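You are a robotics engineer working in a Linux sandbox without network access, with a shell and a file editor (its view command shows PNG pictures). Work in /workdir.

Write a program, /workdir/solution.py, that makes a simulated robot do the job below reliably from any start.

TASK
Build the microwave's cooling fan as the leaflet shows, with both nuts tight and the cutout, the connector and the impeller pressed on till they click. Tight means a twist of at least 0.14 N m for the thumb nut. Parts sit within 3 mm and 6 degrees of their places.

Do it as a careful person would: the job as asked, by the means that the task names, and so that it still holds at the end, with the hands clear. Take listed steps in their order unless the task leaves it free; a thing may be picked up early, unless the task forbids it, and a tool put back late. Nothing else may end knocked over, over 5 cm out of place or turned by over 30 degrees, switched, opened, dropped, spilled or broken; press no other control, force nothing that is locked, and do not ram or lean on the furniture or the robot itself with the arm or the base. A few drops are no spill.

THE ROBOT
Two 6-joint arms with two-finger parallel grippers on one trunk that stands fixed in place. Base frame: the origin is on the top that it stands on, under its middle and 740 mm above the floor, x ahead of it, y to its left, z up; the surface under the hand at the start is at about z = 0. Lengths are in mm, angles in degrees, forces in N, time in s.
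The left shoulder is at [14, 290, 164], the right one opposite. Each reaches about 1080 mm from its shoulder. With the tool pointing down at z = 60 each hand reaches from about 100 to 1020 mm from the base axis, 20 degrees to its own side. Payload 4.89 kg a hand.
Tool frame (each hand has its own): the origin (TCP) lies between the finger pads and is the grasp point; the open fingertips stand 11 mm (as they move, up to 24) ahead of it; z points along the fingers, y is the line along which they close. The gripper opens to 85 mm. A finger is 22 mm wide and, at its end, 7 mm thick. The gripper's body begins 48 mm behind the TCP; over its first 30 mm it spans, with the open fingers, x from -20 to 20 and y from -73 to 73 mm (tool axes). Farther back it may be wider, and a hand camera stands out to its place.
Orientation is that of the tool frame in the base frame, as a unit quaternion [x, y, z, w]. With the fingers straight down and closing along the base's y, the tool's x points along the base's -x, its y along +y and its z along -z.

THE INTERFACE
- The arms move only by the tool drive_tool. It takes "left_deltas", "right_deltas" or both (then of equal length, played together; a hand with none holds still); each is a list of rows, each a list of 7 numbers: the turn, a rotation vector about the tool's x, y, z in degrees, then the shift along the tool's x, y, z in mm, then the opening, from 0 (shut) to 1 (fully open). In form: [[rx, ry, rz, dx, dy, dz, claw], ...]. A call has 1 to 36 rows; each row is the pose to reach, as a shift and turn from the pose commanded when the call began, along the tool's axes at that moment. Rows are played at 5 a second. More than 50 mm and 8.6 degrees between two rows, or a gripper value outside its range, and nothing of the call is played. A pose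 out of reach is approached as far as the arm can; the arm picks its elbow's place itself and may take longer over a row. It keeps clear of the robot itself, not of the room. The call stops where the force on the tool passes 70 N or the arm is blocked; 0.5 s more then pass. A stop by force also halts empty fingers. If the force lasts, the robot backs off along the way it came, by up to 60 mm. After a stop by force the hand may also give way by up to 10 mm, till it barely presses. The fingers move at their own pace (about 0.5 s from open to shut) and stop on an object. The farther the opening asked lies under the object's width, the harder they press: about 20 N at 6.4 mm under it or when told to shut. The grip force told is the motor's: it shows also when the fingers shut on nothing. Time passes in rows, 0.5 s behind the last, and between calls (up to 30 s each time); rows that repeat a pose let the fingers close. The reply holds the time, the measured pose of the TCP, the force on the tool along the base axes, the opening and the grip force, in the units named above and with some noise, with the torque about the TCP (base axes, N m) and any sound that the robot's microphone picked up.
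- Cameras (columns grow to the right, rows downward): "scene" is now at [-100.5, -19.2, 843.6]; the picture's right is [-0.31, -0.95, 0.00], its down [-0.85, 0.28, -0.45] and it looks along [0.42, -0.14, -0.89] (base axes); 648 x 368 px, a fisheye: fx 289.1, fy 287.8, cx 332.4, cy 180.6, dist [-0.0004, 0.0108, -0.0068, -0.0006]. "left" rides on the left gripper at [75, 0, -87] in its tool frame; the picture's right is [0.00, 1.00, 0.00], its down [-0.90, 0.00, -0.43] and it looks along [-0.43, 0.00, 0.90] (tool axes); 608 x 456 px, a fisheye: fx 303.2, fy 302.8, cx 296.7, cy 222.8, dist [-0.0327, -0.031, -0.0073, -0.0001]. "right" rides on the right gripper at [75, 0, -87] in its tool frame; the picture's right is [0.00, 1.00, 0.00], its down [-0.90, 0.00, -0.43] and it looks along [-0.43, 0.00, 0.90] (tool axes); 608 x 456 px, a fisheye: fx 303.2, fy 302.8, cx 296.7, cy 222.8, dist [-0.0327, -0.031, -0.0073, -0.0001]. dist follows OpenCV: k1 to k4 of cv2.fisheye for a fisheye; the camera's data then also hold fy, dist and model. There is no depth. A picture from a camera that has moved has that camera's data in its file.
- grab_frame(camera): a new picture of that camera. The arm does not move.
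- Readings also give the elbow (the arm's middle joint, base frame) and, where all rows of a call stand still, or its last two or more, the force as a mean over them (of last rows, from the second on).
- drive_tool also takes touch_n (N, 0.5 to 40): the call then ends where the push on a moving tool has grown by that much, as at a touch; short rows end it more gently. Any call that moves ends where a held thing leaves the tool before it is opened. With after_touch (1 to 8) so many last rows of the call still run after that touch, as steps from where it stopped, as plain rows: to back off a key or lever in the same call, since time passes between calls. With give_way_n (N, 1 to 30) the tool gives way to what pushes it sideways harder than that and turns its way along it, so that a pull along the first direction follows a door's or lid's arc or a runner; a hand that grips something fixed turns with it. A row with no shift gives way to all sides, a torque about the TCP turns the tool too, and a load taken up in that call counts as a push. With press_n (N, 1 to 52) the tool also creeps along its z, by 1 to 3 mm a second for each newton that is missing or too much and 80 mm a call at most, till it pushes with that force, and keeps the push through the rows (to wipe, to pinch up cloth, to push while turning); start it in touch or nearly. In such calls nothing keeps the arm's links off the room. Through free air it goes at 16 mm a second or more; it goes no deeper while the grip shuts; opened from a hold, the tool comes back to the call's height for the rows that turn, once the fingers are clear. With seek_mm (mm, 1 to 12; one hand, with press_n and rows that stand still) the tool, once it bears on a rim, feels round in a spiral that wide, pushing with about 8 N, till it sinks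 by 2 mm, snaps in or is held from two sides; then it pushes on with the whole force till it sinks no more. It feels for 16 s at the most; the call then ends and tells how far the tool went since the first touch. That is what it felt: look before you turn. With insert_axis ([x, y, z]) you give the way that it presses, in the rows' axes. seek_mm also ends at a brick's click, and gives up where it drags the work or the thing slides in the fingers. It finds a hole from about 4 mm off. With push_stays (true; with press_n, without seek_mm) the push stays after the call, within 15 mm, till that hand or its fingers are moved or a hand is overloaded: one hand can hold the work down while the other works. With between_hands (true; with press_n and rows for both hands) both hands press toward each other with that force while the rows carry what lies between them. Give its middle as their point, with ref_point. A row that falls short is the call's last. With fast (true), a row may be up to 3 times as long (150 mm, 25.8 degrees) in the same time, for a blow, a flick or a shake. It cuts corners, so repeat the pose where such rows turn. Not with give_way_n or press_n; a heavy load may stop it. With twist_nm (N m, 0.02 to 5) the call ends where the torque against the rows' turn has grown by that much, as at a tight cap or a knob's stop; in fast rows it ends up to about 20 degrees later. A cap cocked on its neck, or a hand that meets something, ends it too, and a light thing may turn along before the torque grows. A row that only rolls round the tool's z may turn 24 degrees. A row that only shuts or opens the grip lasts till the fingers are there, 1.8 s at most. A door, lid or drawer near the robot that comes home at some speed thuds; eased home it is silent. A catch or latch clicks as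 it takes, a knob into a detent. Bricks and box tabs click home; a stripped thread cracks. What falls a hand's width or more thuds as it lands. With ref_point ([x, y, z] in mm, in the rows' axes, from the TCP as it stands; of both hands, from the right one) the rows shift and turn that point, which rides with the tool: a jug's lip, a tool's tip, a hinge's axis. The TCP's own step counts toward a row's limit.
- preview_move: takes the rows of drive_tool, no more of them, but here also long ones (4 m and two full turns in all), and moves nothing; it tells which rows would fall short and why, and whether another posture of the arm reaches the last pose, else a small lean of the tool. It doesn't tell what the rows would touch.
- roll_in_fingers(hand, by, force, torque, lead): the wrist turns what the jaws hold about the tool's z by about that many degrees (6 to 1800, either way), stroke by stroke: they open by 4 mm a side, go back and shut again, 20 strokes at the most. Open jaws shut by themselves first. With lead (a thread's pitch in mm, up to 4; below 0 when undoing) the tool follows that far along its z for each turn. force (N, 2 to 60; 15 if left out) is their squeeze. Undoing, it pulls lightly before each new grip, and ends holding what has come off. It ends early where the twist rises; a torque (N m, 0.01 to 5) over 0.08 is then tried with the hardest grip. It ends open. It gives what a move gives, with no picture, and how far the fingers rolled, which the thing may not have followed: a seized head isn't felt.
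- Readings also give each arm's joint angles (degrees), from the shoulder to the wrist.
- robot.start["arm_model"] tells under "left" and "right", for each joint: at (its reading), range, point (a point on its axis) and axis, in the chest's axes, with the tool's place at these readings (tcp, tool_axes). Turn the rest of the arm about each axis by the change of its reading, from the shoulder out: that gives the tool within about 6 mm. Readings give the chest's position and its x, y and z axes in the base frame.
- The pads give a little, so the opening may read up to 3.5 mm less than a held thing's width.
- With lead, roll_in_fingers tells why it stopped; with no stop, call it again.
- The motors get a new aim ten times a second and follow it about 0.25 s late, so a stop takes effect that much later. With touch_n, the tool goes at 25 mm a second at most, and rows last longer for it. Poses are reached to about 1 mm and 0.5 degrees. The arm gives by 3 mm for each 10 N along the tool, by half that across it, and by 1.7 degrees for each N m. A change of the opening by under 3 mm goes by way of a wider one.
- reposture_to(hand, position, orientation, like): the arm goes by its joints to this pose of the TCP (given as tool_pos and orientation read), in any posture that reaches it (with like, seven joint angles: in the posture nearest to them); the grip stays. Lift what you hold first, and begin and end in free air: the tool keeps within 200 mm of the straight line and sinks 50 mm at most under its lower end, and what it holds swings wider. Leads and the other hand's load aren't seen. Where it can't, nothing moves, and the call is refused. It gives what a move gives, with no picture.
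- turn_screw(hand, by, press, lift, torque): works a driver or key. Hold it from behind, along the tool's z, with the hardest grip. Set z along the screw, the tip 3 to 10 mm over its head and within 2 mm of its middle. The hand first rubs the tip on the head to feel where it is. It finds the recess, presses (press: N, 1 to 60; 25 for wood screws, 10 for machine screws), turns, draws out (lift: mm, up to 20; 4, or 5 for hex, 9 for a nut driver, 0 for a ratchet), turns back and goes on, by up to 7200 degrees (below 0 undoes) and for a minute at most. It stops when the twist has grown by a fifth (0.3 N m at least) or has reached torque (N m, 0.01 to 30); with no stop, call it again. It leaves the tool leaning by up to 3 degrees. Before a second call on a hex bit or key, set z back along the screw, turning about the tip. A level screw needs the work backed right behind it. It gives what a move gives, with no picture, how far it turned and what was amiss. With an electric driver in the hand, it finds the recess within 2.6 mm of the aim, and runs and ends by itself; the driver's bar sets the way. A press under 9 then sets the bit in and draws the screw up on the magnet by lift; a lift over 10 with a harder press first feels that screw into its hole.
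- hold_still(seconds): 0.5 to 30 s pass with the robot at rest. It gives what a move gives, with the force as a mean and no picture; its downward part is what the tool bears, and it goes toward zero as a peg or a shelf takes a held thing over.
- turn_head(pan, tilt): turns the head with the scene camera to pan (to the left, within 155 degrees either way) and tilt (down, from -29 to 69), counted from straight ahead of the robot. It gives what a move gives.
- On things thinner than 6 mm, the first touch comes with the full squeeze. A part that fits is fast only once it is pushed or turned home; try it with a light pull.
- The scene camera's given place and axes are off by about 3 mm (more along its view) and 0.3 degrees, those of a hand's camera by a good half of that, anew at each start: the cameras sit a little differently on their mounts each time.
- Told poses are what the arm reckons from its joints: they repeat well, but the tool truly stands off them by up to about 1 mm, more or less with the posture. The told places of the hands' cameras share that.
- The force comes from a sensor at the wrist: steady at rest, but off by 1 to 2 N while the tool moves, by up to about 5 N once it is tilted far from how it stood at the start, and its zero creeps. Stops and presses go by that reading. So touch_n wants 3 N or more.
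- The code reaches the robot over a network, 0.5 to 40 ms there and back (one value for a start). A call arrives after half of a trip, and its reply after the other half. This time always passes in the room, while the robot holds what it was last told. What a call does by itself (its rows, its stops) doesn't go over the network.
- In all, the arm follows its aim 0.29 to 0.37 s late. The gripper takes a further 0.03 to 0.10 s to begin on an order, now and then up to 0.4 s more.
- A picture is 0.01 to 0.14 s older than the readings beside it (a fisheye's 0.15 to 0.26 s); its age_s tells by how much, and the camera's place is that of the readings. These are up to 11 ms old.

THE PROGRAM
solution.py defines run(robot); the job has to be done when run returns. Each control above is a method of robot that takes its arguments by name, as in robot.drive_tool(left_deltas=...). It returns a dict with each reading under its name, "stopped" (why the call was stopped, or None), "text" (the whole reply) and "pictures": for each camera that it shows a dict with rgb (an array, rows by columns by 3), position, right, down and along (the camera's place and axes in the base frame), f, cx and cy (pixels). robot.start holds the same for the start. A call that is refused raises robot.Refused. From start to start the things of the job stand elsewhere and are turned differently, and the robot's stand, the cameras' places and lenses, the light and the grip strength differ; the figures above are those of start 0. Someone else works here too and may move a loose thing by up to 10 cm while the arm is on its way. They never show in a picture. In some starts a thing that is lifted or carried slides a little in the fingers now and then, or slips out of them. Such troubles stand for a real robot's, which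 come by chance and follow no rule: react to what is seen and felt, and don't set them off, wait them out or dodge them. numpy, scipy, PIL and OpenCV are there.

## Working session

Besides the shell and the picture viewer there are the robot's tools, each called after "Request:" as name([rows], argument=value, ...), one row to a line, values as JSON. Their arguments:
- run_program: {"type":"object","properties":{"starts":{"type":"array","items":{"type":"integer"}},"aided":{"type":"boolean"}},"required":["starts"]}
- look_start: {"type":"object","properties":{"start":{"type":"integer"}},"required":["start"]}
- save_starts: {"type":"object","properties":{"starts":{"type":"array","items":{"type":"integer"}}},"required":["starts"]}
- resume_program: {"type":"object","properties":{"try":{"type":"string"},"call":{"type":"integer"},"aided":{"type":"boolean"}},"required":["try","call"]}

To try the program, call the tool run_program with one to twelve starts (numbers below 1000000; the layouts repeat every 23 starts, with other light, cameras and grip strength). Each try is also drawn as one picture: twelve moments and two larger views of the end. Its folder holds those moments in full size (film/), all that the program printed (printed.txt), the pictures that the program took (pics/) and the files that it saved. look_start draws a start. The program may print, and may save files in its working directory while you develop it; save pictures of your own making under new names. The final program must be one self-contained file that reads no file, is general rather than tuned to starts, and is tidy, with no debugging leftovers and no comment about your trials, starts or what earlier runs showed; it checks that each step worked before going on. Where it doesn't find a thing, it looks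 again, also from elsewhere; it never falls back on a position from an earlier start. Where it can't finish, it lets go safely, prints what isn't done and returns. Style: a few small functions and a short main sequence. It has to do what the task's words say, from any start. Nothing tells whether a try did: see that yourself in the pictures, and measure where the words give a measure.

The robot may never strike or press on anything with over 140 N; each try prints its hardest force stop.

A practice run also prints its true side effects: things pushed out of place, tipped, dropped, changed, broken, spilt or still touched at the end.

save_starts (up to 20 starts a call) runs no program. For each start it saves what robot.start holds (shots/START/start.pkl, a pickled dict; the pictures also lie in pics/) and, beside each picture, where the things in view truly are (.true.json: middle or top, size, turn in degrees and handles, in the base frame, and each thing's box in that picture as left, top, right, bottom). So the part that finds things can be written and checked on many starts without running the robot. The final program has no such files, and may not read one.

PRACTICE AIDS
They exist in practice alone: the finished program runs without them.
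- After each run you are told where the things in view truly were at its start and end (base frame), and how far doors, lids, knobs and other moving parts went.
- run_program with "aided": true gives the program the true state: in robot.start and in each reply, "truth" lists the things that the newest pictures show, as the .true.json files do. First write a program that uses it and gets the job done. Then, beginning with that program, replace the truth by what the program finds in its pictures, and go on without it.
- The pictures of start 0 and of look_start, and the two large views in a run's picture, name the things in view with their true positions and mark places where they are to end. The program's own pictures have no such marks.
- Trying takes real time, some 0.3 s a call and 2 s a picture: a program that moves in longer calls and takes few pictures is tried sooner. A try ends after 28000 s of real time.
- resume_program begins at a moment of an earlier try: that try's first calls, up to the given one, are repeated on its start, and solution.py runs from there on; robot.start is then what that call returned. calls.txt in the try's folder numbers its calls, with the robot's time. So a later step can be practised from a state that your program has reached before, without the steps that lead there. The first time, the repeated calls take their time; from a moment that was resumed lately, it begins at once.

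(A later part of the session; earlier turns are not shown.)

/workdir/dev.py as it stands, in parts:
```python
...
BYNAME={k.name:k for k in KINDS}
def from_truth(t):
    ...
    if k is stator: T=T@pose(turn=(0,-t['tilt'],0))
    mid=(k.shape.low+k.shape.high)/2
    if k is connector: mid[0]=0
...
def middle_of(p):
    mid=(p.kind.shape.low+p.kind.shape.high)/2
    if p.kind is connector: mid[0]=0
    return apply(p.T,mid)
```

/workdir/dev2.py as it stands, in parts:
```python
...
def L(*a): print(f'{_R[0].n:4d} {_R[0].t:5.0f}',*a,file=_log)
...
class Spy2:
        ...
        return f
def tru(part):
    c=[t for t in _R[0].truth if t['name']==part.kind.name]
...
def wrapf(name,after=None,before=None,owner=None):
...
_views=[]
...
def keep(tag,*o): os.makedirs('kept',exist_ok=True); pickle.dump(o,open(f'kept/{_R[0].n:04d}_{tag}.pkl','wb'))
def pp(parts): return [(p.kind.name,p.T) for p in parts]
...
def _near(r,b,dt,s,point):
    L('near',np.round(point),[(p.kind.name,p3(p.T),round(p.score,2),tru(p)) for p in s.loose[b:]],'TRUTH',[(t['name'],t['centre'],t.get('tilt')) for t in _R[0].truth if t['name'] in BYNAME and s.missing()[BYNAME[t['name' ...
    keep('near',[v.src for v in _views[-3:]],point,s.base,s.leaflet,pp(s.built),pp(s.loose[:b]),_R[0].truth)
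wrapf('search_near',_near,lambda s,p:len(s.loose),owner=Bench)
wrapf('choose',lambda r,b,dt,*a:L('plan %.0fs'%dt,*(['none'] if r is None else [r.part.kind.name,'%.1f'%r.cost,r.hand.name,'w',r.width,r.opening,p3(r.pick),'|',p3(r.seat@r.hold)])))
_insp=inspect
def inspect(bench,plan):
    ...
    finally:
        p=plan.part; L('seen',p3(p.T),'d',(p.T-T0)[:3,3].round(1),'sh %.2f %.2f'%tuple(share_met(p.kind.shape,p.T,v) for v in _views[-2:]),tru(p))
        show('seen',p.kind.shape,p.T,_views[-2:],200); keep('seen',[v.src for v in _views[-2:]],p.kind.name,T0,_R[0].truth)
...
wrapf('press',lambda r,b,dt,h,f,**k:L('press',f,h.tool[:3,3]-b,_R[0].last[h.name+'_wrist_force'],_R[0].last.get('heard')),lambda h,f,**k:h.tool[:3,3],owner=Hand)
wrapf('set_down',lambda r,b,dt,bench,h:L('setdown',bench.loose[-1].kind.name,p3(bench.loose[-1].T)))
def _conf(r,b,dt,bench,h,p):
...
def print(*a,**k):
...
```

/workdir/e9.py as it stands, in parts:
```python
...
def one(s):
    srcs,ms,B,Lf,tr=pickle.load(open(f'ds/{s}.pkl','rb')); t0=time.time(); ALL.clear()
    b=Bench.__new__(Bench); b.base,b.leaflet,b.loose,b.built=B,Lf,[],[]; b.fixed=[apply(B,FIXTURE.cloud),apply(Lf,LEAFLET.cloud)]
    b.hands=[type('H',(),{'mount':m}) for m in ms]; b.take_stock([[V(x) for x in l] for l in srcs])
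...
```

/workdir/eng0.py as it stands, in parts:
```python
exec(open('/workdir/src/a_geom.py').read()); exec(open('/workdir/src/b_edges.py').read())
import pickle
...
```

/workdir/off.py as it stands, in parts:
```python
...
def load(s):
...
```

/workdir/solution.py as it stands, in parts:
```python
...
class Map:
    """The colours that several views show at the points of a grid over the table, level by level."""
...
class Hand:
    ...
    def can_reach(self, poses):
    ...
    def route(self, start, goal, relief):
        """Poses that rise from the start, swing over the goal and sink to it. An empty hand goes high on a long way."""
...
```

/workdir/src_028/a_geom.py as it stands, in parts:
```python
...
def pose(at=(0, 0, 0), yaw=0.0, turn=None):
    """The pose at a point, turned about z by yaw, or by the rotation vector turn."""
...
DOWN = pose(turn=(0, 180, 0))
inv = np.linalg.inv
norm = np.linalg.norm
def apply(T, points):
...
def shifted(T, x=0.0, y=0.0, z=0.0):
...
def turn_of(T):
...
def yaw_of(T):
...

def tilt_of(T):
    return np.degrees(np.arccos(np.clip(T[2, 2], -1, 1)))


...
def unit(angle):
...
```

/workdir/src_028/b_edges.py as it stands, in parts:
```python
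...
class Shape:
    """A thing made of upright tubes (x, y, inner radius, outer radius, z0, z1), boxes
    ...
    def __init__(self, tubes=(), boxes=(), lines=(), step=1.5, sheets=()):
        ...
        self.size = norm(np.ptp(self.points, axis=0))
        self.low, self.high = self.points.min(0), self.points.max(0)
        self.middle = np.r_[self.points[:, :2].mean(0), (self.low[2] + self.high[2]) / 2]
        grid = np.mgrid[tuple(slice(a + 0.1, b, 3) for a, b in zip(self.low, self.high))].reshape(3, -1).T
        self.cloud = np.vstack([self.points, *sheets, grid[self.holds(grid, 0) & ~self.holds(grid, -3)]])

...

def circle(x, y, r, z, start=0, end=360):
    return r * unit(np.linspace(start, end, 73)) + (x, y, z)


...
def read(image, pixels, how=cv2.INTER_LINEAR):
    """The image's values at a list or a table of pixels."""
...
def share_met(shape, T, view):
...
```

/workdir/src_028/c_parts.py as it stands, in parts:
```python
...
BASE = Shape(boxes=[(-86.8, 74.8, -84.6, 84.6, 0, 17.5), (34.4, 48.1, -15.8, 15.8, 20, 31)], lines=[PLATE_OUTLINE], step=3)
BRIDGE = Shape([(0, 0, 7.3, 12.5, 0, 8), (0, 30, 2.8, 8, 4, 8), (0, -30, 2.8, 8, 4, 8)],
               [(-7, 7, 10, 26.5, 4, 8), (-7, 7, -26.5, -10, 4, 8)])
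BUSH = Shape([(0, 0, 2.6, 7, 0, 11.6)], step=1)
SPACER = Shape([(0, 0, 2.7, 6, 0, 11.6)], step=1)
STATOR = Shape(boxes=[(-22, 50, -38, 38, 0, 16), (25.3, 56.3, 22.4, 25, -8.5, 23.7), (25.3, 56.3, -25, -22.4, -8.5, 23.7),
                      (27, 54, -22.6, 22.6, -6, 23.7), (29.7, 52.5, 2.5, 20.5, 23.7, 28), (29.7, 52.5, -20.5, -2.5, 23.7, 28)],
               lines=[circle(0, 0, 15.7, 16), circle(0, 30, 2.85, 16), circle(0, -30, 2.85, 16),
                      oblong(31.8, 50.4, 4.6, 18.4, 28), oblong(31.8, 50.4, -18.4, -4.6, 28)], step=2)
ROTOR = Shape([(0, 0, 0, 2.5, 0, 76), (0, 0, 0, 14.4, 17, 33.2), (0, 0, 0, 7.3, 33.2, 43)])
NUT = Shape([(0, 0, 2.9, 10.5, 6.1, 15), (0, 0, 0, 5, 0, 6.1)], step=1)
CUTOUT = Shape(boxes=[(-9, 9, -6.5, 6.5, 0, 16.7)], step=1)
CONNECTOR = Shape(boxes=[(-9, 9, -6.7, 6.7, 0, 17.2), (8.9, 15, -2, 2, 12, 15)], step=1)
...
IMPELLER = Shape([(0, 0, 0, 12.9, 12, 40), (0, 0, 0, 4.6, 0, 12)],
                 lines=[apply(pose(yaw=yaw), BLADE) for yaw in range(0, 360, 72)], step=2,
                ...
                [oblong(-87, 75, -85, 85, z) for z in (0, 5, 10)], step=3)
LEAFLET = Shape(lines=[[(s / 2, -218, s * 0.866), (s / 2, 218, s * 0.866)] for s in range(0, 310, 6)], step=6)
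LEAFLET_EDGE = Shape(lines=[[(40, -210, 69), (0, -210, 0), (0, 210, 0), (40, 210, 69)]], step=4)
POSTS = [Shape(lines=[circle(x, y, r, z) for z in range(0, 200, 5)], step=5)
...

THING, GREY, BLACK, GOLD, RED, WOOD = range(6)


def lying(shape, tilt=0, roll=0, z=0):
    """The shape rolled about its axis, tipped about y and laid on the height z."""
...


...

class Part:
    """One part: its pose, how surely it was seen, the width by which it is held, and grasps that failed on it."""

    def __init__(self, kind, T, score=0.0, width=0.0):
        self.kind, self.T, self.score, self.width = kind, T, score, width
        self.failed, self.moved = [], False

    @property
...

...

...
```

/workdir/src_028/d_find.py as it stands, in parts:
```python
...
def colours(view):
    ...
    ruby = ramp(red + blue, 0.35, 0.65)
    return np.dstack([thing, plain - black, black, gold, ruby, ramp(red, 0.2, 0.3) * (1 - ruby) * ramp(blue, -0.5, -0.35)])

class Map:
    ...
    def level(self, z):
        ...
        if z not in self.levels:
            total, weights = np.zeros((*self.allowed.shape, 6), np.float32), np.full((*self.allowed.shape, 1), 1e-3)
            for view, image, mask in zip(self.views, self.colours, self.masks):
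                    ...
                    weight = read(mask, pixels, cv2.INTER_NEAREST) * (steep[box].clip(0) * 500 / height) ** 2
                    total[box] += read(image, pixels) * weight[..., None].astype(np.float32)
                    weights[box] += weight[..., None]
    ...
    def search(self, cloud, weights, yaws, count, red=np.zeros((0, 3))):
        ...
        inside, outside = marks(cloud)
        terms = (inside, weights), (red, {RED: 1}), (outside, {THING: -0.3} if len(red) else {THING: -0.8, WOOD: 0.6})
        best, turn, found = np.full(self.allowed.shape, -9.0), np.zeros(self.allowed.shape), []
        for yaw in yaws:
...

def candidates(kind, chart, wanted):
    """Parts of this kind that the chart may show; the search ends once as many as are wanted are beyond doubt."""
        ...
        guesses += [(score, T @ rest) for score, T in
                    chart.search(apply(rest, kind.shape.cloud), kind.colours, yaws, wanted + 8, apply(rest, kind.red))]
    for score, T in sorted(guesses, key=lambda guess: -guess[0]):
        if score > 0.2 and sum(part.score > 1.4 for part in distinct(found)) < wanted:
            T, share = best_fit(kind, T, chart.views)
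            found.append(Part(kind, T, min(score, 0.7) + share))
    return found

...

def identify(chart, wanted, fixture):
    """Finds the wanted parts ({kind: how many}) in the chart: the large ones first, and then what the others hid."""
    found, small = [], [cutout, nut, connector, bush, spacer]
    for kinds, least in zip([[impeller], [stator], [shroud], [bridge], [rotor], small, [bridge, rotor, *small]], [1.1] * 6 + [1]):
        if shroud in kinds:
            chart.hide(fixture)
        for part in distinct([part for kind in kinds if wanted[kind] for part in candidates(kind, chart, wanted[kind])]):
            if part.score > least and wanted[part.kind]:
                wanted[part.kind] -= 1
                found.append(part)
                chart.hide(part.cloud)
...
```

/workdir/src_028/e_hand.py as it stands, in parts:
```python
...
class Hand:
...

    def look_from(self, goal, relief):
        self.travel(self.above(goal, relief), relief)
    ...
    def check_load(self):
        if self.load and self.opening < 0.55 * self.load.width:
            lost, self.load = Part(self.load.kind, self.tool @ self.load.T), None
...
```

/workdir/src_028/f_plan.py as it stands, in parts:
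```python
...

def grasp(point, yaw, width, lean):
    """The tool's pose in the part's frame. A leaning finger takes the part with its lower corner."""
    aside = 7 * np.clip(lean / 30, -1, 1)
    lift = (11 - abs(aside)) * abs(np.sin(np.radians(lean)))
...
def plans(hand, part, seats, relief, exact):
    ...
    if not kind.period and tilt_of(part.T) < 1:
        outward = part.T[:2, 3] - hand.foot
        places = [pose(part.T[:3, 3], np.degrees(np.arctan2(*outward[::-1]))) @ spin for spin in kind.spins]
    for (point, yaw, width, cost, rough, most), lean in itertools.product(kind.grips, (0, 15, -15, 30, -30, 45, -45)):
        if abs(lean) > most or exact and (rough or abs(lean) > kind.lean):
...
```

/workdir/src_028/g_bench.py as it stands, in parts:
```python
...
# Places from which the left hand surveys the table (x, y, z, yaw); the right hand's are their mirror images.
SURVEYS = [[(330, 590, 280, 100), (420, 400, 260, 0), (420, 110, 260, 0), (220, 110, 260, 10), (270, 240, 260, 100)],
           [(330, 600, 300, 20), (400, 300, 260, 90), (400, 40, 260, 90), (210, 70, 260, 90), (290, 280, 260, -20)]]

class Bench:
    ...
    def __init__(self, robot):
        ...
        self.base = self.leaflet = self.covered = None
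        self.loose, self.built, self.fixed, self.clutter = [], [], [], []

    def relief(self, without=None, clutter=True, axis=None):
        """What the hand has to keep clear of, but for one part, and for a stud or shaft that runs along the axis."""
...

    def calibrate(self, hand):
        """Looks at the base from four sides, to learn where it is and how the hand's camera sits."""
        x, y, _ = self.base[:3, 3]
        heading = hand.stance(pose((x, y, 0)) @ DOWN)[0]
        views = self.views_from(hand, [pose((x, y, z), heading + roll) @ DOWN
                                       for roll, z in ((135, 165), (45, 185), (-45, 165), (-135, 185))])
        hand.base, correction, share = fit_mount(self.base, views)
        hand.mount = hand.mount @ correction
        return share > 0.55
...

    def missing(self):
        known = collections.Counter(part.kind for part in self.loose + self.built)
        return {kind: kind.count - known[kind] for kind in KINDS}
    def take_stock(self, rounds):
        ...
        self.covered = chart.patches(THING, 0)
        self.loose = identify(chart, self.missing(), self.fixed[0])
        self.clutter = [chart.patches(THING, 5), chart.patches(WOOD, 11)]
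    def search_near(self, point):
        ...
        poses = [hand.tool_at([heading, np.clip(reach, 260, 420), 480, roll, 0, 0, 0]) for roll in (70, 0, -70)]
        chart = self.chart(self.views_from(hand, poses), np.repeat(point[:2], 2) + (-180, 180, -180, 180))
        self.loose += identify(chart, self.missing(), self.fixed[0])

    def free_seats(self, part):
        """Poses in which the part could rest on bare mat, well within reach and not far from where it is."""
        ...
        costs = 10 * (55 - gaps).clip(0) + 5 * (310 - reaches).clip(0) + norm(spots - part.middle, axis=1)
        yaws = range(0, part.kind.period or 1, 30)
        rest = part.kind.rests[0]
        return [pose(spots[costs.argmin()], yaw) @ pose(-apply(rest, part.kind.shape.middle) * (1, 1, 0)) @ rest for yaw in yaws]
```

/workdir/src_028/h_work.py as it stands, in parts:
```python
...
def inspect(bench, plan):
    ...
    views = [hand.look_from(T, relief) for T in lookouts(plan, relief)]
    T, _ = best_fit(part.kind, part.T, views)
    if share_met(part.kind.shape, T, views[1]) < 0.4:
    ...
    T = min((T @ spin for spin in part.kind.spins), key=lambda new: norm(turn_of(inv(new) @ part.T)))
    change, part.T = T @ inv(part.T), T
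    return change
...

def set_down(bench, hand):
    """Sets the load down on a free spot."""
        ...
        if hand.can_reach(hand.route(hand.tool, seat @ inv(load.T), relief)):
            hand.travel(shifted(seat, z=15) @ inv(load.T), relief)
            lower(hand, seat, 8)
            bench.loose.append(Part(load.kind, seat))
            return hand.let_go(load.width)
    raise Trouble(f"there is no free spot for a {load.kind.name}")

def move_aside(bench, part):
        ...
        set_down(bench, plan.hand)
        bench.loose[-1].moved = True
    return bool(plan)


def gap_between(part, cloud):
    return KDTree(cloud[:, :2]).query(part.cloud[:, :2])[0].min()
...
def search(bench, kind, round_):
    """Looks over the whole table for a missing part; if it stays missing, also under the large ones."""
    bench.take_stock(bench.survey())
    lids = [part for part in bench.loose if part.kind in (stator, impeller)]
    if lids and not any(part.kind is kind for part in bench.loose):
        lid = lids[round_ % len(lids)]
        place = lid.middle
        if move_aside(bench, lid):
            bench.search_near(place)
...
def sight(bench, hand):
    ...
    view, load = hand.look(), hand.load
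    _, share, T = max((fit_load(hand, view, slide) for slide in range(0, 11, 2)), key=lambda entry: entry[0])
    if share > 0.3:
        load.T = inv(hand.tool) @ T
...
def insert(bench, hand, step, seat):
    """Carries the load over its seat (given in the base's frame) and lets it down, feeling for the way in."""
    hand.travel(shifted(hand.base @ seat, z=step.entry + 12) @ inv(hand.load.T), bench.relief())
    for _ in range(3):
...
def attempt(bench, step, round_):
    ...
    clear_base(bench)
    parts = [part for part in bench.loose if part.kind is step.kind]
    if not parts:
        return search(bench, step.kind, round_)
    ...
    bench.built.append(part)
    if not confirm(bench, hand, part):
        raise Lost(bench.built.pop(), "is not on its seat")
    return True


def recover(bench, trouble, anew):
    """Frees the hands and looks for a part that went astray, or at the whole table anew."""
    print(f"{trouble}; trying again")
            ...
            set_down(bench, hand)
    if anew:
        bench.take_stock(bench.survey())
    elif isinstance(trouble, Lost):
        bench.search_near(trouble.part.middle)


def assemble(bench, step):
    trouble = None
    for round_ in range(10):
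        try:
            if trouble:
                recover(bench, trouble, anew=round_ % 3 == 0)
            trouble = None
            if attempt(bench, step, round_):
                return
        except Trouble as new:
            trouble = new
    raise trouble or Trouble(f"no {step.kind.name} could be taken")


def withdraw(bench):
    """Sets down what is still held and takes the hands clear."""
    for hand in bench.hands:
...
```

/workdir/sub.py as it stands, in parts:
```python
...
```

```bash
cd /workdir; cat > t.py <<'E'
from sub import *
sub('src/b_edges.py','''def circle(x, y, r, z''','''class Turned(Shape):
    """A shape at the pose T."""

    def __init__(self, shape, T):
        self.shape, self.T, self.size = shape, T, shape.size
        self.points, self.cloud, self.middle = (apply(T, points) for points in (shape.points, shape.cloud, shape.middle))

    def holds(self, points):
        return self.shape.holds(apply(inv(self.T), points))

    def edges(self, eye):
        points, tangents = self.shape.edges(apply(inv(self.T), eye))
        return apply(self.T, points), tangents @ self.T[:3, :3].T


def circle(x, y, r, z''',
'''        self.low, self.high = self.points.min(0), self.points.max(0)
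        self.middle = np.r_[self.points[:, :2].mean(0), (self.low[2] + self.high[2]) / 2]
        grid = np.mgrid[tuple(slice(a + 0.1, b, 3) for a, b in zip(self.low, self.high))].reshape(3, -1).T
''','''        low, high = self.points.min(0), self.points.max(0)
        self.middle = np.r_[self.points[:, :2].mean(0), (low[2] + high[2]) / 2]
        grid = np.mgrid[tuple(slice(a + 0.1, b, 3) for a, b in zip(low, high))].reshape(3, -1).T
''')
sub('dev.py',"mid=(k.shape.low+k.shape.high)/2","mid=(k.shape.points.min(0)+k.shape.points.max(0))/2",
"""    mid=(p.kind.shape.low+p.kind.shape.high)/2
""","""    mid=(p.kind.shape.points.min(0)+p.kind.shape.points.max(0))/2
""")
sub('src/c_parts.py','CUTOUT = Shape(boxes=[(-9, 9, -6.5, 6.5, 0, 16.7)], step=1)','CUTOUT = Shape(boxes=[(-9, 9, -6.5, 6.5, 0, 16.7)], lines=[circle(0, 0, 4.5, 17.8)], step=1)',
'''BUSH = Shape(''','''BRIDGE_BACK = Shape([(0, 0, 3, 12.5, 0, 8), (30, 0, 2.8, 8, 0, 4), (-30, 0, 2.8, 8, 0, 4)],
                    [(10, 26.5, -7, 7, 0, 4), (-26.5, -10, -7, 7, 0, 4)])
BUSH = Shape(''',
'''CUTOUT = Shape(''','''NUT_BACK = Shape([(0, 0, 0, 10.5, 0, 8.7), (0, 0, 2.7, 5, 8.7, 15)], step=1)
CUTOUT = Shape(''',
'THING, GREY, BLACK, GOLD, RED, WOOD = range(6)','THING, GREY, BLACK, GOLD, RED, WOOD, EDGE = range(7)')
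cut('src/c_parts.py','def lying(','class Part:','''def lying(shape, tilt=0, roll=0, z=0, yaw=0):
    """The shape rolled about its axis, tipped about y, turned, and laid on the height z with its middle over the origin."""
    T = pose(yaw=yaw) @ pose(turn=(0, tilt, 0)) @ pose(yaw=roll)
    return shifted(T, *-apply(T, shape.middle)[:2], z - apply(T, shape.points)[:, 2].min())


# A way to take a part: the point that the fingertips reach down to, the tool's yaw, the width between the pads, a cost,
# and how far the tool may lean. A rough grip, which only serves to move the part, has the width that the fingers pass.
Grip = collections.namedtuple("Grip", "point yaw width cost rough lean", defaults=[0, 0, 45])


class Kind:
    """A sort of part: how many there are, its shape, the turn after which it looks the same (0 if it is round),
    the weights of its colours, its grips, how far the tool may lean to fit it, the ways it may lie
    (tilt, roll, height), and its red spots."""

    def __init__(self, name, count, shape, period, colours, grips, lean, rests=((0, 0, 0),), red=()):
        self.name, self.count, self.shape, self.period, self.colours = name, count, shape, period, colours
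        self.grips, self.lean, self.red = grips, lean, np.reshape(red, (-1, 3))
        self.rests = [lying(shape, *rest) for rest in rests]
        self.spins = [pose(yaw=yaw) for yaw in range(0, 360, period or 15)]
        self.large, self.stride = shape.size > 90, min(600 / shape.size, 15)
        self.upright, self.falls, self.put = self, [], self.rests[0]

    def may_fall(self, shape, rest, period, width, flip, point=(0, 0, 1.8)):
        """Adds a way to lie after a fall, as a kind of its own that is put down tipped by the flip, nearer to upright."""
        shape = Turned(shape, lying(shape, *rest))
        fall = Kind(self.name, 0, shape, period, self.colours, [Grip(point, yaw, width, 0, width, 60) for yaw in (0, 180)], 0)
        fall.upright, fall.put = self, lying(shape, flip, z=6)
        self.falls.append(fall)


def askew(point, yaw, width, off, span):
    return [Grip(point, yaw + turn, width, abs(turn) / 4, span) for turn in (off, -off)]


def round_grips(z, width):
    """Grips on a small round part: in the middle of the pads, or near their edge."""
    return [Grip((x, 0, z), 0, width, abs(x), lean=15 if x else 45) for x in (0, 5, -5)]


bridge = Kind("bearing bridge", 2, BRIDGE, 180, {GREY: 1, BLACK: 0.6},
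              [Grip((0, 0, 1.8), 90, 25)]
              + [grip for off, span in ((22, 28), (45, 44), (66, 72)) for grip in askew((0, 0, 1.8), 90, 25, off, span)], 15)
bush = Kind("bronze bush", 2, BUSH, 0, {THING: 0.6, GOLD: 0.7, RED: -0.3}, round_grips(6.5, 14), 30)
spacer = Kind("nylon spacer", 4, SPACER, 0, {GREY: 1, GOLD: -1}, round_grips(3, 12), 45)
stator = Kind("stator", 1, STATOR, 360, {THING: 0.7, GOLD: -1, WOOD: -0.3},
              [Grip((18, 0, z), yaw, 76, z - 3) for yaw in (0, 180) for z in (3, 8)]
              + [Grip((17, 0, 7), yaw, 78.5, 10, 78.5) for yaw in (90, -90)], 0,
              [(-10, 0, 0), (0, 0, 10)], [(x, y, 26) for x in (31, 41, 51) for y in (4, 19)])
rotor = Kind("rotor", 1, ROTOR, 0, {GREY: 1, BLACK: 0.5}, [Grip((0, 0, 35.5), 0, 14.6, lean=30), Grip((0, 0, 46), 0, 5, 6)], 45,
             [(0, 0, 0), (0, 0, 10), (90, 0, 0)])
nut = Kind("thumb nut", 2, NUT, 0, {THING: 0.7, GOLD: 0.4, RED: -1, BLACK: -0.5, WOOD: -0.4},
           [Grip((0, 0, 8.5), 0, 20), Grip((5, 0, 1.8), 0, 20, 1, 20)], 0)
connector = Kind("motor connector", 1, CONNECTOR, 360, {BLACK: 1.1, GREY: 0.8},
                 [grip for yaw in (0, 180) for grip in (Grip((0, 0, 7), yaw, 13), *askew((0, 0, 7), yaw, 13, 25, 20))], 15)
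cutout = Kind("thermal cutout", 1, CUTOUT, 180, {THING: 0.4, RED: 1},
              [Grip((0, 0, 7), 90, 18), Grip((0, 0, 7), 0, 13, 5), *askew((0, 0, 7), 0, 13, 30, 21)], 15)
impeller = Kind("impeller", 1, IMPELLER, 72, {GOLD: 1}, [Grip((0, 0, 31), yaw, 26) for yaw in (0, 24, 48)], 15,
                [(0, 0, 0), (0, 0, 10)])
shroud = Kind("fan shroud", 1, SHROUD, 120, {BLACK: 1.2, GREY: 0.4},
              [Grip(60.1 * unit(angle) + (0, 0, 95.5), angle + yaw, 2.5, abs(angle) / 10)
               for angle in (0, 15, -15, 30, -30) for yaw in (90, -90)], 15, [(0, 0, 0), (78, 0, 0), (78, 60, 0)])
KINDS = [impeller, stator, shroud, bridge, rotor, cutout, nut, connector, bush, spacer]

bridge.may_fall(BRIDGE_BACK, [0], 180, 25, -110, (-2, 0, 1.8))
bush.may_fall(BUSH, [90], 180, 14, -75)
spacer.may_fall(SPACER, [90], 180, 12, -75)
nut.may_fall(NUT, [90], 360, 20, -90, (5, 0, 4))
nut.may_fall(NUT_BACK, [0], 0, 20, -90)
cutout.may_fall(CUTOUT, [90], 360, 13, -90, (2, 0, 3))
cutout.may_fall(CUTOUT, [90, 90], 360, 18, -90, (2, 0, 3))
cutout.may_fall(CUTOUT, [180], 180, 13, -90, (2, 0, 3))
connector.may_fall(CONNECTOR, [-90], 360, 13, 90, (-2, 0, 3))
connector.may_fall(CONNECTOR, [180], 360, 13, 90, (-2, 0, 3))
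connector.may_fall(CONNECTOR, [90, 90, 0, -90], 360, 17.5, -90, (1, 0, 3))
connector.may_fall(CONNECTOR, [90, -90, 0, 90], 360, 17.5, -90, (1, 0, 3))


''')
sub('src/c_parts.py','''    def __init__(self, kind, T, score=0.0, width=0.0):
        self.kind, self.T, self.score, self.width = kind, T, score, width
        self.failed, self.moved = [], False
''','''    def __init__(self, kind, T, score=0.0, width=0.0, moved=False):
        self.kind, self.T, self.score, self.width = kind, T, score, width
        self.failed, self.moved = [], moved
''')
# --- finder
sub('src/d_find.py','''    return np.dstack([thing, plain - black, black, gold, ruby, ramp(red, 0.2, 0.3) * (1 - ruby) * ramp(blue, -0.5, -0.35)])''',
'''    wood = ramp(red, 0.2, 0.3) * (1 - ruby) * ramp(blue, -0.5, -0.35)
    return np.dstack([thing, plain - black, black, gold, ruby, wood, norm(view.grain, axis=2)])''',
'np.zeros((*self.allowed.shape, 6), np.float32)','np.zeros((*self.allowed.shape, 7), np.float32)',
'''                    total[box] += read(image, pixels) *''','''                    total[box] += read(image, pixels) *''',
'''def candidates(kind, chart, wanted):''','''def recognise(kind, T, views, upset):
    """The part near the pose T; if its sort is among the upset ones, in whichever way it lies."""
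    parts = [Part(way, *best_fit(way, T, views)) for way in [kind.upright, *kind.upright.falls * (kind.upright in upset)]]
    return max(parts, key=lambda part: part.score + 0.02 * (part.kind is kind) + 0.03 * (part.kind is kind.upright))


def candidates(kind, chart, wanted, upset):''',
'''            T, share = best_fit(kind, T, chart.views)
            found.append(Part(kind, T, min(score, 0.7) + share))
''','''            found.append(recognise(kind, T, chart.views, upset))
            found[-1].score += min(score, 0.7)
''',
'def identify(chart, wanted, fixture):','def identify(chart, wanted, fixture, upset):',
'''    for kinds, least in zip([[impeller], [stator], [shroud], [bridge], [rotor], small, [bridge, rotor, *small]], [1.1] * 6 + [1]):
''','''    for kinds, least in (([impeller], 1.1), ([stator], 1.1), ([shroud], 0.85), ([bridge], 1.1), ([rotor], 1.1), (small, 1.1),
                         ([bridge, rotor, *small], 1)):
''',
'candidates(kind, chart, wanted[kind])]','candidates(kind, chart, wanted[kind], upset)]',
'''            if part.score > least and wanted[part.kind]:
                wanted[part.kind] -= 1
''','''            if part.score > least and wanted[part.kind.upright]:
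                wanted[part.kind.upright] -= 1
''')
# --- hand
sub('src/e_hand.py','''    def look_from(self, goal, relief):''','''    def carry(self, goal, relief):
        """Takes the load over the goal and lets it down to there, gently."""
        self.travel(self.above(goal, relief), relief)
        self.move(goal, step=5, touch_n=8)
        self.check_load()

    def look_from(self, goal, relief):''',
'if self.load and self.opening < 0.55 * self.load.width:','if self.load and self.opening < 1.2:')
sub('src/f_plan.py','(0, 15, -15, 30, -30, 45, -45))','LEANS)','''

def grasp(''','''LEANS = (0, 15, -15, 30, -30, 45, -45, 60, -60)


def grasp(''')
# --- bench
sub('src/g_bench.py','''[[(330, 590, 280, 100), (420,''','''[[(390, 690, 280, 150), (330, 590, 280, 100), (420,''','''[(330, 600, 300, 20), (400,''','''[(385, 690, 300, 120), (330, 600, 300, 20), (400,''',
'''        self.loose, self.built, self.fixed, self.clutter = [], [], [], []
''','''        self.loose, self.built, self.fixed, self.clutter = [], [], [], []
        self.upset = set()  # the kinds of which a part may have fallen over
''',
'''    def calibrate(self, hand):
        """Looks at the base from four sides, to learn where it is and how the hand's camera sits."""
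        x, y, _ = self.base[:3, 3]
        heading = hand.stance(pose((x, y, 0)) @ DOWN)[0]
        views = self.views_from(hand, [pose((x, y, z), heading + roll) @ DOWN
                                       for roll, z in ((135, 165), (45, 185), (-45, 165), (-135, 185))])
        hand.base, correction, share = fit_mount(self.base, views)
''','''    def round_base(self, hand):
        """Views of the base from four sides."""
        x, y, _ = self.base[:3, 3]
        heading = hand.stance(pose((x, y, 0)) @ DOWN)[0]
        return self.views_from(hand, [pose((x, y, z), heading + roll) @ DOWN
                                      for roll, z in ((135, 165), (45, 185), (-45, 165), (-135, 185))])

    def calibrate(self, hand):
        """Learns where this hand finds the base, and how its camera sits."""
        hand.base, correction, share = fit_mount(self.base, self.round_base(hand))
''',
'collections.Counter(part.kind for part','collections.Counter(part.kind.upright for part',
'self.loose = identify(chart, self.missing(), self.fixed[0])','self.loose = identify(chart, self.missing(), self.fixed[0], self.upset)',
'''(-180, 180, -180, 180))
        self.loose += identify(chart, self.missing(), self.fixed[0])
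''','''(-230, 230, -230, 230))
        self.loose += identify(chart, self.missing(), self.fixed[0], self.upset)

    def search_base(self, kind):
        """Looks for a part that has dropped on the base, where it shows by its edges rather than by its colour."""
        middle = self.base[:2, 3]
        chart = self.chart(self.round_base(self.hands[int(middle[1] < 0)]), np.repeat(middle, 2) + (-110, 110, -110, 110))
        chart.allowed = (abs(apply(inv(self.base), chart.grid) - (-6, 0, 0)) < (80, 84, 1)).all(-1)
        chart.hide(apply(self.base, np.vstack([BASE.points, FITTINGS])))
        solid = KDTree(np.vstack([apply(self.base, FITTINGS)] + [part.cloud for part in self.built + self.loose]))
        found = [recognise(kind, shifted(T, z=20) @ kind.rests[-1], chart.views, self.upset)
                 for _, T in chart.search(SPACER.cloud + (0, 0, 20), {EDGE: 2}, [0], 8)]
        self.loose += distinct([part for part in found if part.score > 0.5 and solid.query(part.cloud)[0].mean() > 6])[:1]
''',
'''        yaws = range(0, part.kind.period or 1, 30)
        rest = part.kind.rests[0]
        return [pose(spots[costs.argmin()], yaw) @ pose(-apply(rest, part.kind.shape.middle) * (1, 1, 0)) @ rest for yaw in yaws]
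''','''        yaws = range(0, (part.kind.period or 1) if part.kind is part.kind.upright else 360, 30)
        return [pose(spots[costs.argmin()], yaw) @ part.kind.put for yaw in yaws]
''')
sub('src/c_parts.py','LEAFLET = Shape(','FITTINGS = np.vstack([FIXTURE.cloud[FIXTURE.cloud[:, 2] > 21.5]] + [circle(x, y, 3, 21) for x in (54, -66) for y in (58, -58)])\nLEAFLET = Shape(')
# --- work
cut('src/h_work.py','    T, _ = best_fit(part.kind, part.T, views)','    change, part.T =','''    seen = recognise(part.kind, part.T, views, bench.upset)
    if share_met(seen.kind.shape, seen.T, views[1]) < 0.25:
        bench.loose.remove(part)
        raise Lost(part, "is not where it was")
    if seen.kind is not part.kind:
        part.kind, part.T = seen.kind, seen.T
        raise Trouble(f"a {part.kind.name} lies otherwise than it seemed")
    T = min((seen.T @ spin for spin in part.kind.spins), key=lambda new: norm(turn_of(inv(new) @ part.T)))
''')
sub('src/h_work.py','''            hand.travel(shifted(seat, z=15) @ inv(load.T), relief)
            lower(hand, seat, 8)
            bench.loose.append(Part(load.kind, seat))
            return hand.let_go(load.width)
''','''            hand.carry(shifted(seat, z=15) @ inv(load.T), relief)
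            lower(hand, seat, 10)
            hand.let_go(load.width)
            if load.kind is load.kind.upright:
                return bench.loose.append(Part(load.kind, seat, moved=True))
            return bench.search_near(seat[:3, 3])
''','''        bench.loose[-1].moved = True
''','',
'''    _, share, T = max((fit_load(hand, view, slide) for slide in range(0, 11, 2)), key=lambda entry: entry[0])
''','''    slides = range(0, 11 if hand.opening > 0.6 * load.width else 37, 2)
    _, share, T = max((fit_load(hand, view, slide) for slide in slides), key=lambda entry: entry[0])
''',
'    hand.travel(shifted(hand.base @ seat, z=step.entry + 12)','    hand.carry(shifted(hand.base @ seat, z=step.entry + 12)',
'''    bench.take_stock(bench.survey())
    lids = [part for part in bench.loose if part.kind in (stator, impeller)]
    if lids and not any(part.kind is kind for part in bench.loose):
''','''    bench.take_stock(bench.survey())
    if not bench.parts(kind):
        bench.search_base(kind)
    lids = bench.parts(stator) + bench.parts(impeller)
    if lids and not bench.parts(kind):
''',
'    parts = [part for part in bench.loose if part.kind is step.kind]\n','    parts = bench.parts(step.kind)\n',
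'''    if not confirm(bench, hand, part):
        raise Lost(bench.built.pop(), "is not on its seat")
    return True
''','''    if not confirm(bench, hand, part):
        bench.built.remove(part)
        if bench.find_again(part):
            raise Trouble(f"{step.name} has come off")
        bench.built.append(part)
    return True
''',
'''    if anew:
        bench.take_stock(bench.survey())
    elif isinstance(trouble, Lost):
        bench.search_near(trouble.part.middle)
''','''    if anew:
        bench.take_stock(bench.survey())
    if isinstance(trouble, Lost):
        bench.find_again(trouble.part)
''')
cut('src/h_work.py','def assemble(','def withdraw','''def assemble(bench, step):
    trouble, count = None, 0
    for round_ in range(14):
        try:
            if trouble:
                recover(bench, trouble, anew=count % 4 == 0)
            trouble = None
            if attempt(bench, step, round_):
                return
        except Trouble as new:
            trouble, count = new, count + 1
            bench.upset.add(step.kind)
    raise trouble or Trouble(f"no {step.kind.name} could be taken")


''')
sub('src/g_bench.py','''    def missing(self):''','''    def parts(self, kind):
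        return [part for part in self.loose if part.kind.upright is kind]

    def missing(self):''',
'''    def free_seats(self, part):''','''    def find_again(self, part):
        """Looks for a part that went astray; tells whether one more of its kind has been found."""
        kind = part.kind.upright
        wanted = self.missing()[kind]
        self.upset.add(kind)
        if wanted:
            self.search_near(part.middle)
        if wanted and self.missing()[kind] == wanted and norm(part.middle - self.base[:3, 3]) < 260:
            self.search_base(kind)
        return self.missing()[kind] < wanted

    def free_seats(self, part):''')
E
python3 t.py; sed -i 's/b.base,b.leaflet,b.loose,b.built=B,Lf,\[\],\[\];/b.base,b.leaflet,b.loose,b.built,b.upset=B,Lf,[],[],set();/' e9.py; cat e12.py | head -30
```

```text
exec(open('/workdir/e9.py').read().split("if __name__")[0])
st=pickle.load(open('shots/0/start.pkl','rb'))
class R: start=st
for s in sys.argv[1:]:
    if os.path.exists(f'ds/b{s}.pkl'): x=pickle.load(open(f'ds/b{s}.pkl','rb'))
    else:
        b,tr=one(s); x=(b.base,b.leaflet,b.covered,b.fixed,b.clutter,[(p.kind.name,p.T) for p in b.loose]); pickle.dump(x,open(f'ds/b{s}.pkl','wb'))
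    b=Bench(R); b.base,b.leaflet,b.covered,b.fixed,b.clutter=x[:5]; b.loose=[Part(BYNAME[n],T) for n,T in x[5]]; o=f'{s}:'
    Bench.use=lambda s,h:h; feasible=lambda p,r:True
    for step in STEPS:
        parts=[p for p in b.loose if p.kind is step.kind]
        if not parts: continue
        for p in b.loose:
            if step is STEPS[0] and gap_between(p,apply(b.base,STATOR.cloud))<16: o+=f' CLEAR {p.kind.name}'
        p=choose(b,parts,[b.base@pose(step.seat)],True); tag=''
        if not p:
            tag='ASIDE'; p=next(filter(None,(choose(b,[q],b.free_seats(q),False) for q in parts)),None)
        if not p: o+=f' NONE {step.name}{parts[0].middle.round()}'; b.loose.remove(parts[0])
        else:
            b.loose.remove(p.part); tl=lambda T:tilt_of(T@DOWN)
            if tag or p.cost>22 or tl(p.seat@p.hold)>20: o+=f' |{tag} {step.kind.name.split()[-1]}({p.pick[0,3]:.0f},{p.pick[1,3]:.0f}) c{p.cost:.0f} t{tl(p.pick):.0f}/{tl(p.seat@p.hold):.0f}'
        b.built.append(Part(step.kind,b.base@pose(step.seat)))
    print(o,flush=True)
```

```bash
cd /workdir; cat > t.py <<'E'
from sub import *
sub('src/d_find.py','''        terms = (inside, weights), (red, {RED: 1}), (outside, {THING: -0.3} if len(red) else {THING: -0.8, WOOD: 0.6})
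''','''        around = {EDGE: -1} if EDGE in weights else {THING: -0.3} if len(red) else {THING: -0.8, WOOD: 0.6}
        terms = (inside, weights), (red, {RED: 1}), (outside, around)
''',
'''def candidates(kind, chart, wanted, upset):
    """Parts of this kind that the chart may show; the search ends once as many as are wanted are beyond doubt."""
    guesses, found = [], []
    for rest in kind.rests:
''','''def candidates(kind, chart, wanted, upset, on_base=False):
    """Parts of this kind that the chart may show; the search ends once as many as are wanted are beyond doubt.
    On the base, a part shows by its edges rather than by its colour."""
    guesses, found, weights = [], [], {EDGE: 2} if on_base else kind.colours
    for rest in [shifted(rest, z=LEVELS[-1] * on_base) for rest in kind.rests]:
''','chart.search(apply(rest, kind.shape.cloud), kind.colours,','chart.search(apply(rest, kind.shape.cloud), weights,')
cut('src/g_bench.py','        found = [recognise(kind, shifted','\n\n','''        found = [part for part in candidates(kind, chart, 1, self.upset, on_base=True) if solid.query(part.cloud)[0].mean() > 6]
        self.loose += [part for part in distinct(found)[:1] if part.score > 1]''')
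sub('src/g_bench.py','has dropped on the base, where it shows by its edges rather than by its colour.','has dropped on the base.')
E
python3 t.py; cat > t.py <<'E'
exec(open('/workdir/v1.py').read())
class R: start=pickle.load(open('shots/0/start.pkl','rb'))
k,hs,*st,loose,built=pickle.load(open('runs/028_start20/st_217.pkl','rb'))
b=Bench(R); b.base,b.leaflet,b.covered,b.fixed,b.clutter=st; b.loose,b.built=[[Part(BYNAME[n],T) for n,T in l] for l in (loose,built)]
Bench.use=lambda s,h:h; feasible=lambda p,r:True
def p3(T): return f"{T[:3,3].round(1)} y{yaw_of(T):.0f} t{tilt_of(T@DOWN):.1f}"
p=Part(spacer,pose((382.7,-170.2,0))); b.loose.append(p)
r=choose(b,[p],[b.base@pose(STEPS[k].seat)],True); print(r and (r.cost,r.opening,p3(r.pick)))
b.loose.pop()
for kind in KINDS:
    for f in kind.falls:
        for yaw in (0,100,200):
            p=Part(f,pose((330,-330,0),yaw)); b.loose.append(p); t0=time.time()
            r=choose(b,[p],b.free_seats(p),False); b.loose.pop()
            print(kind.name.split()[-1] if not yaw else '   ',r and (round(r.cost),r.hand.name[0],p3(r.pick)[-11:],p3(r.seat@r.hold)[-11:],round(tilt_of(r.seat@f.shape.T))),'%.1f'%(time.time()-t0),end='\n' if yaw==200 else ' ')
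E
OMP_NUM_THREADS=1 python3 t.py; (OMP_NUM_THREADS=1 python3 e9.py 35 20 & OMP_NUM_THREADS=1 python3 e9.py 48 21; wait)
```

```text
(np.float64(14.083049967121616), 25, '[ 387.7 -170.8   27.3] y173 t0.0')
bridge (40, 'r', '] y-0 t60.0', ' y-60 t50.0', 110) 0.1     None 0.2     (42, 'r', '] y20 t60.0', '] y60 t50.0', 110) 0.1
cutout (26, 'r', '] y-0 t60.0', ' y-30 t30.0', 0) 0.1     (24, 'r', ' y-80 t30.0', ' y-60 t60.0', 0) 0.1     None 0.1
cutout (32, 'r', '] y-0 t60.0', ' y-30 t30.0', 0) 0.1     (24, 'r', ' y-80 t30.0', ' y-60 t60.0', 0) 0.1     None 0.1
cutout (25, 'r', '] y-0 t60.0', ' y-30 t30.0', 90) 0.1     (24, 'r', ' y-80 t30.0', ' y-60 t60.0', 90) 0.1     (24, 'r', '] y20 t45.0', '] y90 t45.0', 90) 0.1
nut (26, 'r', '] y-0 t45.0', ' y-90 t45.0', 0) 0.1     (24, 'r', ' y-80 t30.0', ' y-60 t60.0', 0) 0.1     None 0.1
nut (23, 'r', '] y63 t60.0', '] y60 t30.0', 90) 0.8     (23, 'r', '] y63 t60.0', '] y60 t30.0', 90) 0.9     (23, 'r', '] y63 t60.0', '] y60 t30.0', 90) 0.8
connector None 0.1     (30, 'r', ' y-80 t45.0', ' y-90 t45.0', 0) 0.1     (24, 'r', '] y20 t45.0', '] y90 t45.0', 0) 0.1
connector None 0.1     (30, 'r', ' y-80 t45.0', ' y-90 t45.0', 90) 0.1     (24, 'r', '] y20 t45.0', '] y90 t45.0', 90) 0.1
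connector (30, 'r', '] y-0 t60.0', ' y-30 t30.0', 90) 0.1     (24, 'r', ' y-80 t30.0', ' y-60 t60.0', 90) 0.1     None 0.1
connector (30, 'r', '] y-0 t60.0', ' y-30 t30.0', 90) 0.1     (24, 'r', ' y-80 t30.0', ' y-60 t60.0', 90) 0.1     None 0.1
bush (26, 'r', '] y-0 t45.0', ' y-30 t30.0', 15) 0.1     (21, 'r', ' y100 t45.0', '] y90 t30.0', 15) 0.1     (22, 'r', '] y20 t45.0', ' y-30 t30.0', 15) 0.1
spacer (22, 'r', '] y-0 t45.0', ' y-30 t30.0', 15) 0.1     (21, 'r', ' y100 t45.0', '] y90 t30.0', 15) 0.1     (20, 'r', '] y20 t45.0', ' y-30 t30.0', 15) 0.1
35 16  off fan shroud[ 0.97 13.22  0.55  1.6   0.  ] | low 0.97 rej [('bush', [151.0, -231.0], 1.2), ('bush', [406.0, -285.0], 1.13)] 40s 287 MB
48 16  MISS impeller[423.0, 70.0, 20.0][impeller 1.05] | low 1.35 rej [('rotor', [380.0, 342.0], 0.75), ('shroud', [256.0, -217.0], 0.74)] 61s 287 MB
20 16  MISS nylon spacer[383.0, -170.0, 6.0][stator 1.10][stator 1.09] | low 1.24 rej [('stator', [387.0, -145.0], 1.24), ('stator', [386.0, -145.0], 1.24)] 74s 292 MB
21 16  | low 1.31 rej [('bush', [205.0, 169.0], 1.25), ('connector', [140.0, 97.0], 0.82)] 64s 289 MB
```

```bash
cd /workdir; cat > t.py <<'E'
from sub import *
sub('src/c_parts.py','connector.may_fall(CONNECTOR, [-90], 360, 13, 90, (-2, 0, 3))','connector.may_fall(CONNECTOR, [90, 180], 360, 13, -90, (2, 0, 3))',
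'connector.may_fall(CONNECTOR, [180], 360, 13, 90, (-2, 0, 3))','connector.may_fall(CONNECTOR, [180, 180], 360, 13, -90, (2, 0, 3))')
cut('src/g_bench.py','        yaws = range(0, (part.kind.period or 1) if',None,'''        spot, kind = spots[costs.argmin()], part.kind
        if kind is kind.upright:
            return [pose(spot, yaw) @ kind.put for yaw in range(0, kind.period or 1, 30)]
        facing = pose(spot, bearing(spot[:2] - self.hands[int(spot[1] < 0)].foot))
        return [pose(spot, yaw) @ kind.put for yaw in range(0, 360, 30)] if flip else [facing]

''')
sub('src/g_bench.py','''    def free_seats(self, part):
        """Poses in which the part could rest on bare mat, well within reach and not far from where it is."""''','''    def free_seats(self, part, flip=True):
        """Poses in which the part could be put on bare mat, well within reach and not far from where it is.
        A fallen part is flipped, or else turned so that it can be flipped from there."""''')
sub('src/a_geom.py','def tilt_of(T):','''def bearing(way):
    return np.degrees(np.arctan2(way[1], way[0]))


def tilt_of(T):''')
sub('src/f_plan.py','''        outward = part.T[:2, 3] - hand.foot
        places = [pose(part.T[:3, 3], np.degrees(np.arctan2(*outward[::-1]))) @ spin for spin in kind.spins]
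''','''        places = [pose(part.T[:3, 3], bearing(part.T[:2, 3] - hand.foot)) @ spin for spin in kind.spins]
''')
cut('src/h_work.py','def set_down(','def gap_between','''def set_down(bench, hand, seats=()):
    """Sets the load down on one of the seats, or else on a free spot. A part that had fallen is then looked at anew."""
    load, relief = hand.load, bench.relief()
    part = Part(load.kind, hand.tool @ load.T)
    for group in (seats, bench.free_seats(part), bench.free_seats(part, flip=False)):
        places = [seat @ spin for seat in group for spin in load.kind.spins]
        for _, _, seat in rated(hand, places, inv(load.T), load.width + 7, relief)[:6]:
            if hand.can_reach(hand.route(hand.tool, seat @ inv(load.T), relief)):
                hand.carry(shifted(seat, z=15) @ inv(load.T), relief)
                lower(hand, seat, 10)
                hand.let_go(load.width)
                if load.kind is load.kind.upright:
                    return bench.loose.append(Part(load.kind, seat, moved=True))
                return bench.search_near(seat[:3, 3])
    raise Trouble(f"there is no free spot for a {load.kind.name}")


def move_aside(bench, part):
    """Moves the part to a free spot; tells whether that could be done."""
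    for flip in [True] + [False] * (part.kind is not part.kind.upright):
        plan = take(bench, [part], bench.free_seats(part, flip), exact=False)
        if plan:
            set_down(bench, plan.hand, [plan.seat])
            return True
    return False


''')
sub('dev2.py',"lambda r,b,dt,bench,h:L('setdown',bench.loose[-1].kind.name,p3(bench.loose[-1].T))","lambda r,b,dt,bench,h,*a:L('setdown',kn(bench.loose[-1].kind),p3(bench.loose[-1].T))",
"def tru(part):","def kn(k): return k.name.split()[-1]+('' if k is k.upright else '#%d'%k.upright.falls.index(k) if k in k.upright.falls else '#x')\ndef tru(part):",
"[(p.kind.name,p3(p.T),round(p.score,2),tru(p)) for p in s.loose[b:]],'TRUTH',[(t['name'],t['centre'],t.get('tilt'))","[(kn(p.kind),p3(p.T),round(float(p.score),2),tru(p)) for p in s.loose[b:]],'TRUTH',[(t['centre'],t.get('tilt'))",
"+sum(p.kind.name==t['name'] for p in s.loose[b:]) and","and",
"[r.part.kind.name,'%.1f'","[kn(r.part.kind),'%.1f'",
"L('seen',p3(p.T)","L('seen',kn(p.kind),p3(p.T)",
"wrapf('choose',","""def _sb(r,b,dt,s,kind):
    L('onbase %.0fs'%dt,kind.name,[(kn(p.kind),p3(p.T),round(float(p.score),2),tru(p)) for p in s.loose[b:]],'TRUTH',[(t['centre'],t.get('tilt')) for t in _R[0].truth if t['name']==kind.name])
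    keep('onbase',[v.src for v in _views[-4:]],kind.name,s.base,s.leaflet,pp(s.built),pp(s.loose[:b]),_R[0].truth)
wrapf('search_base',_sb,lambda s,k:len(s.loose),owner=Bench)
wrapf('choose',""")
E
python3 t.py; cat > dev3.py <<'E'
# ---- topples parts on purpose and sets them up again
import copy
def topple(bench,part,flip,yaw=0):
    global recognise
    k=copy.copy(part.kind); w=part.kind.grips[0].width; base=part.kind.upright
    k.upright=base
    if part.kind is base:
        w={bridge:25,cutout:18 if yaw else 13,connector:13}.get(base,w); z=6 if base is nut else 2
        k.grips=[Grip((0,0,z),yaw+a,w,0,w,60) for a in (0,180)]
    else: k.grips=[Grip((0,0,2),a,w,0,w,60) for a in (0,180)]
    k.put=lying(k.shape,flip,-yaw,7); part.kind=k
    r=recognise; sn=Bench.search_near
    recognise=lambda kind,T,views,upset:Part(kind,*best_fit(kind,T,views)); spot=[]
    Bench.search_near=lambda s,p:spot.append(p)
    try:
        plan=take(bench,[part],bench.free_seats(part),False)
        if plan: set_down(bench,plan.hand,[plan.seat])
    finally: recognise=r; Bench.search_near=sn
    if not plan: bench.loose.remove(part); spot=[part.middle]; L('NO TOPPLE')
    n=len(bench.loose); bench.find_again(Part(base,pose(spot[0])))
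    return bench.loose[-1] if len(bench.loose)>n else None
def run(robot):
    _R[0]=Spy2(robot); bench=Bench(_R[0]); bench.get_ready(); v=int(abs(robot.start['left_tool_pos'][0])*10)%2
    todo=[(spacer,[(90,0)]),(bush,[(90,0)]),(bridge,[(112,90)]),(nut,[(90,0),(90,0)]),(cutout,[(90,0),(90,0)] if v else [(90,90)]),(connector,[(-90,0),(90,0)] if v else [(-90,0)])]
    try:
      for kind,flips in todo:
        L('=====',kind.name)
        part=min(bench.parts(kind),key=lambda p:-gap_between(p,np.vstack([bench.fixed[0],POSTS[0].cloud,POSTS[1].cloud]+[o.cloud for o in bench.loose if o is not p])))
        others=[p for p in bench.loose if p is not part]
        try:
            for flip,yaw in flips:
                if part: L('-- topple'); part=topple(bench,part,flip,yaw)
        except Trouble as t: recover(bench,t,False)
        for _ in range(6):
            new=[p for p in bench.parts(kind) if p not in others]
            if not new: L('GONE'); break
            if new[0].kind is kind: L('UPRIGHT',tru(new[0])); break
            try: L('-- set up'); make_way(bench,new[0])
            except Trouble as t:
                try: recover(bench,t,False)
                except Trouble as t: L('TROUBLE2',t)
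    except TooLong: print('too long')
    except Exception: L(traceback.format_exc()); raise
E
./mk.sh dev.py dev2.py dev3.py; python3 -m pyflakes solution.py 2>/dev/null | head; cat > t.py <<'E'
exec(open('e9.py').read().split("if __name__")[0])
srcs,ms,B,Lf,tr=pickle.load(open(f'ds/48.pkl','rb'))
vs=[V((x[0],m,x[2],x[3])) for l,m in zip(srcs,ms) for x in l]
ch=Map(vs)
for p in candidates(impeller,ch,1,set()): print(p.middle.round(),round(tilt_of(p.T)),round(p.score,2))
E
OMP_NUM_THREADS=1 python3 t.py | head -12;  grep -m1 -o "stock.\{60\}" runs/028_start48/log.txt
```

```text
[ 595. -867.   22.] 14 0.49
[ 578. -837.   26.] 6 0.45
[ 572. -826.   34.] 8 0.46
[ 550. -848.   19.] 8 0.46
[ 580. -848.   34.] 5 0.44
[ 592. -848.   22.] 10 0.44
[ 593. -854.   31.] 22 0.45
stock 80s stator(302,425,3,t10|1.50) shroud(250,-220,45,t78|1.34)
```

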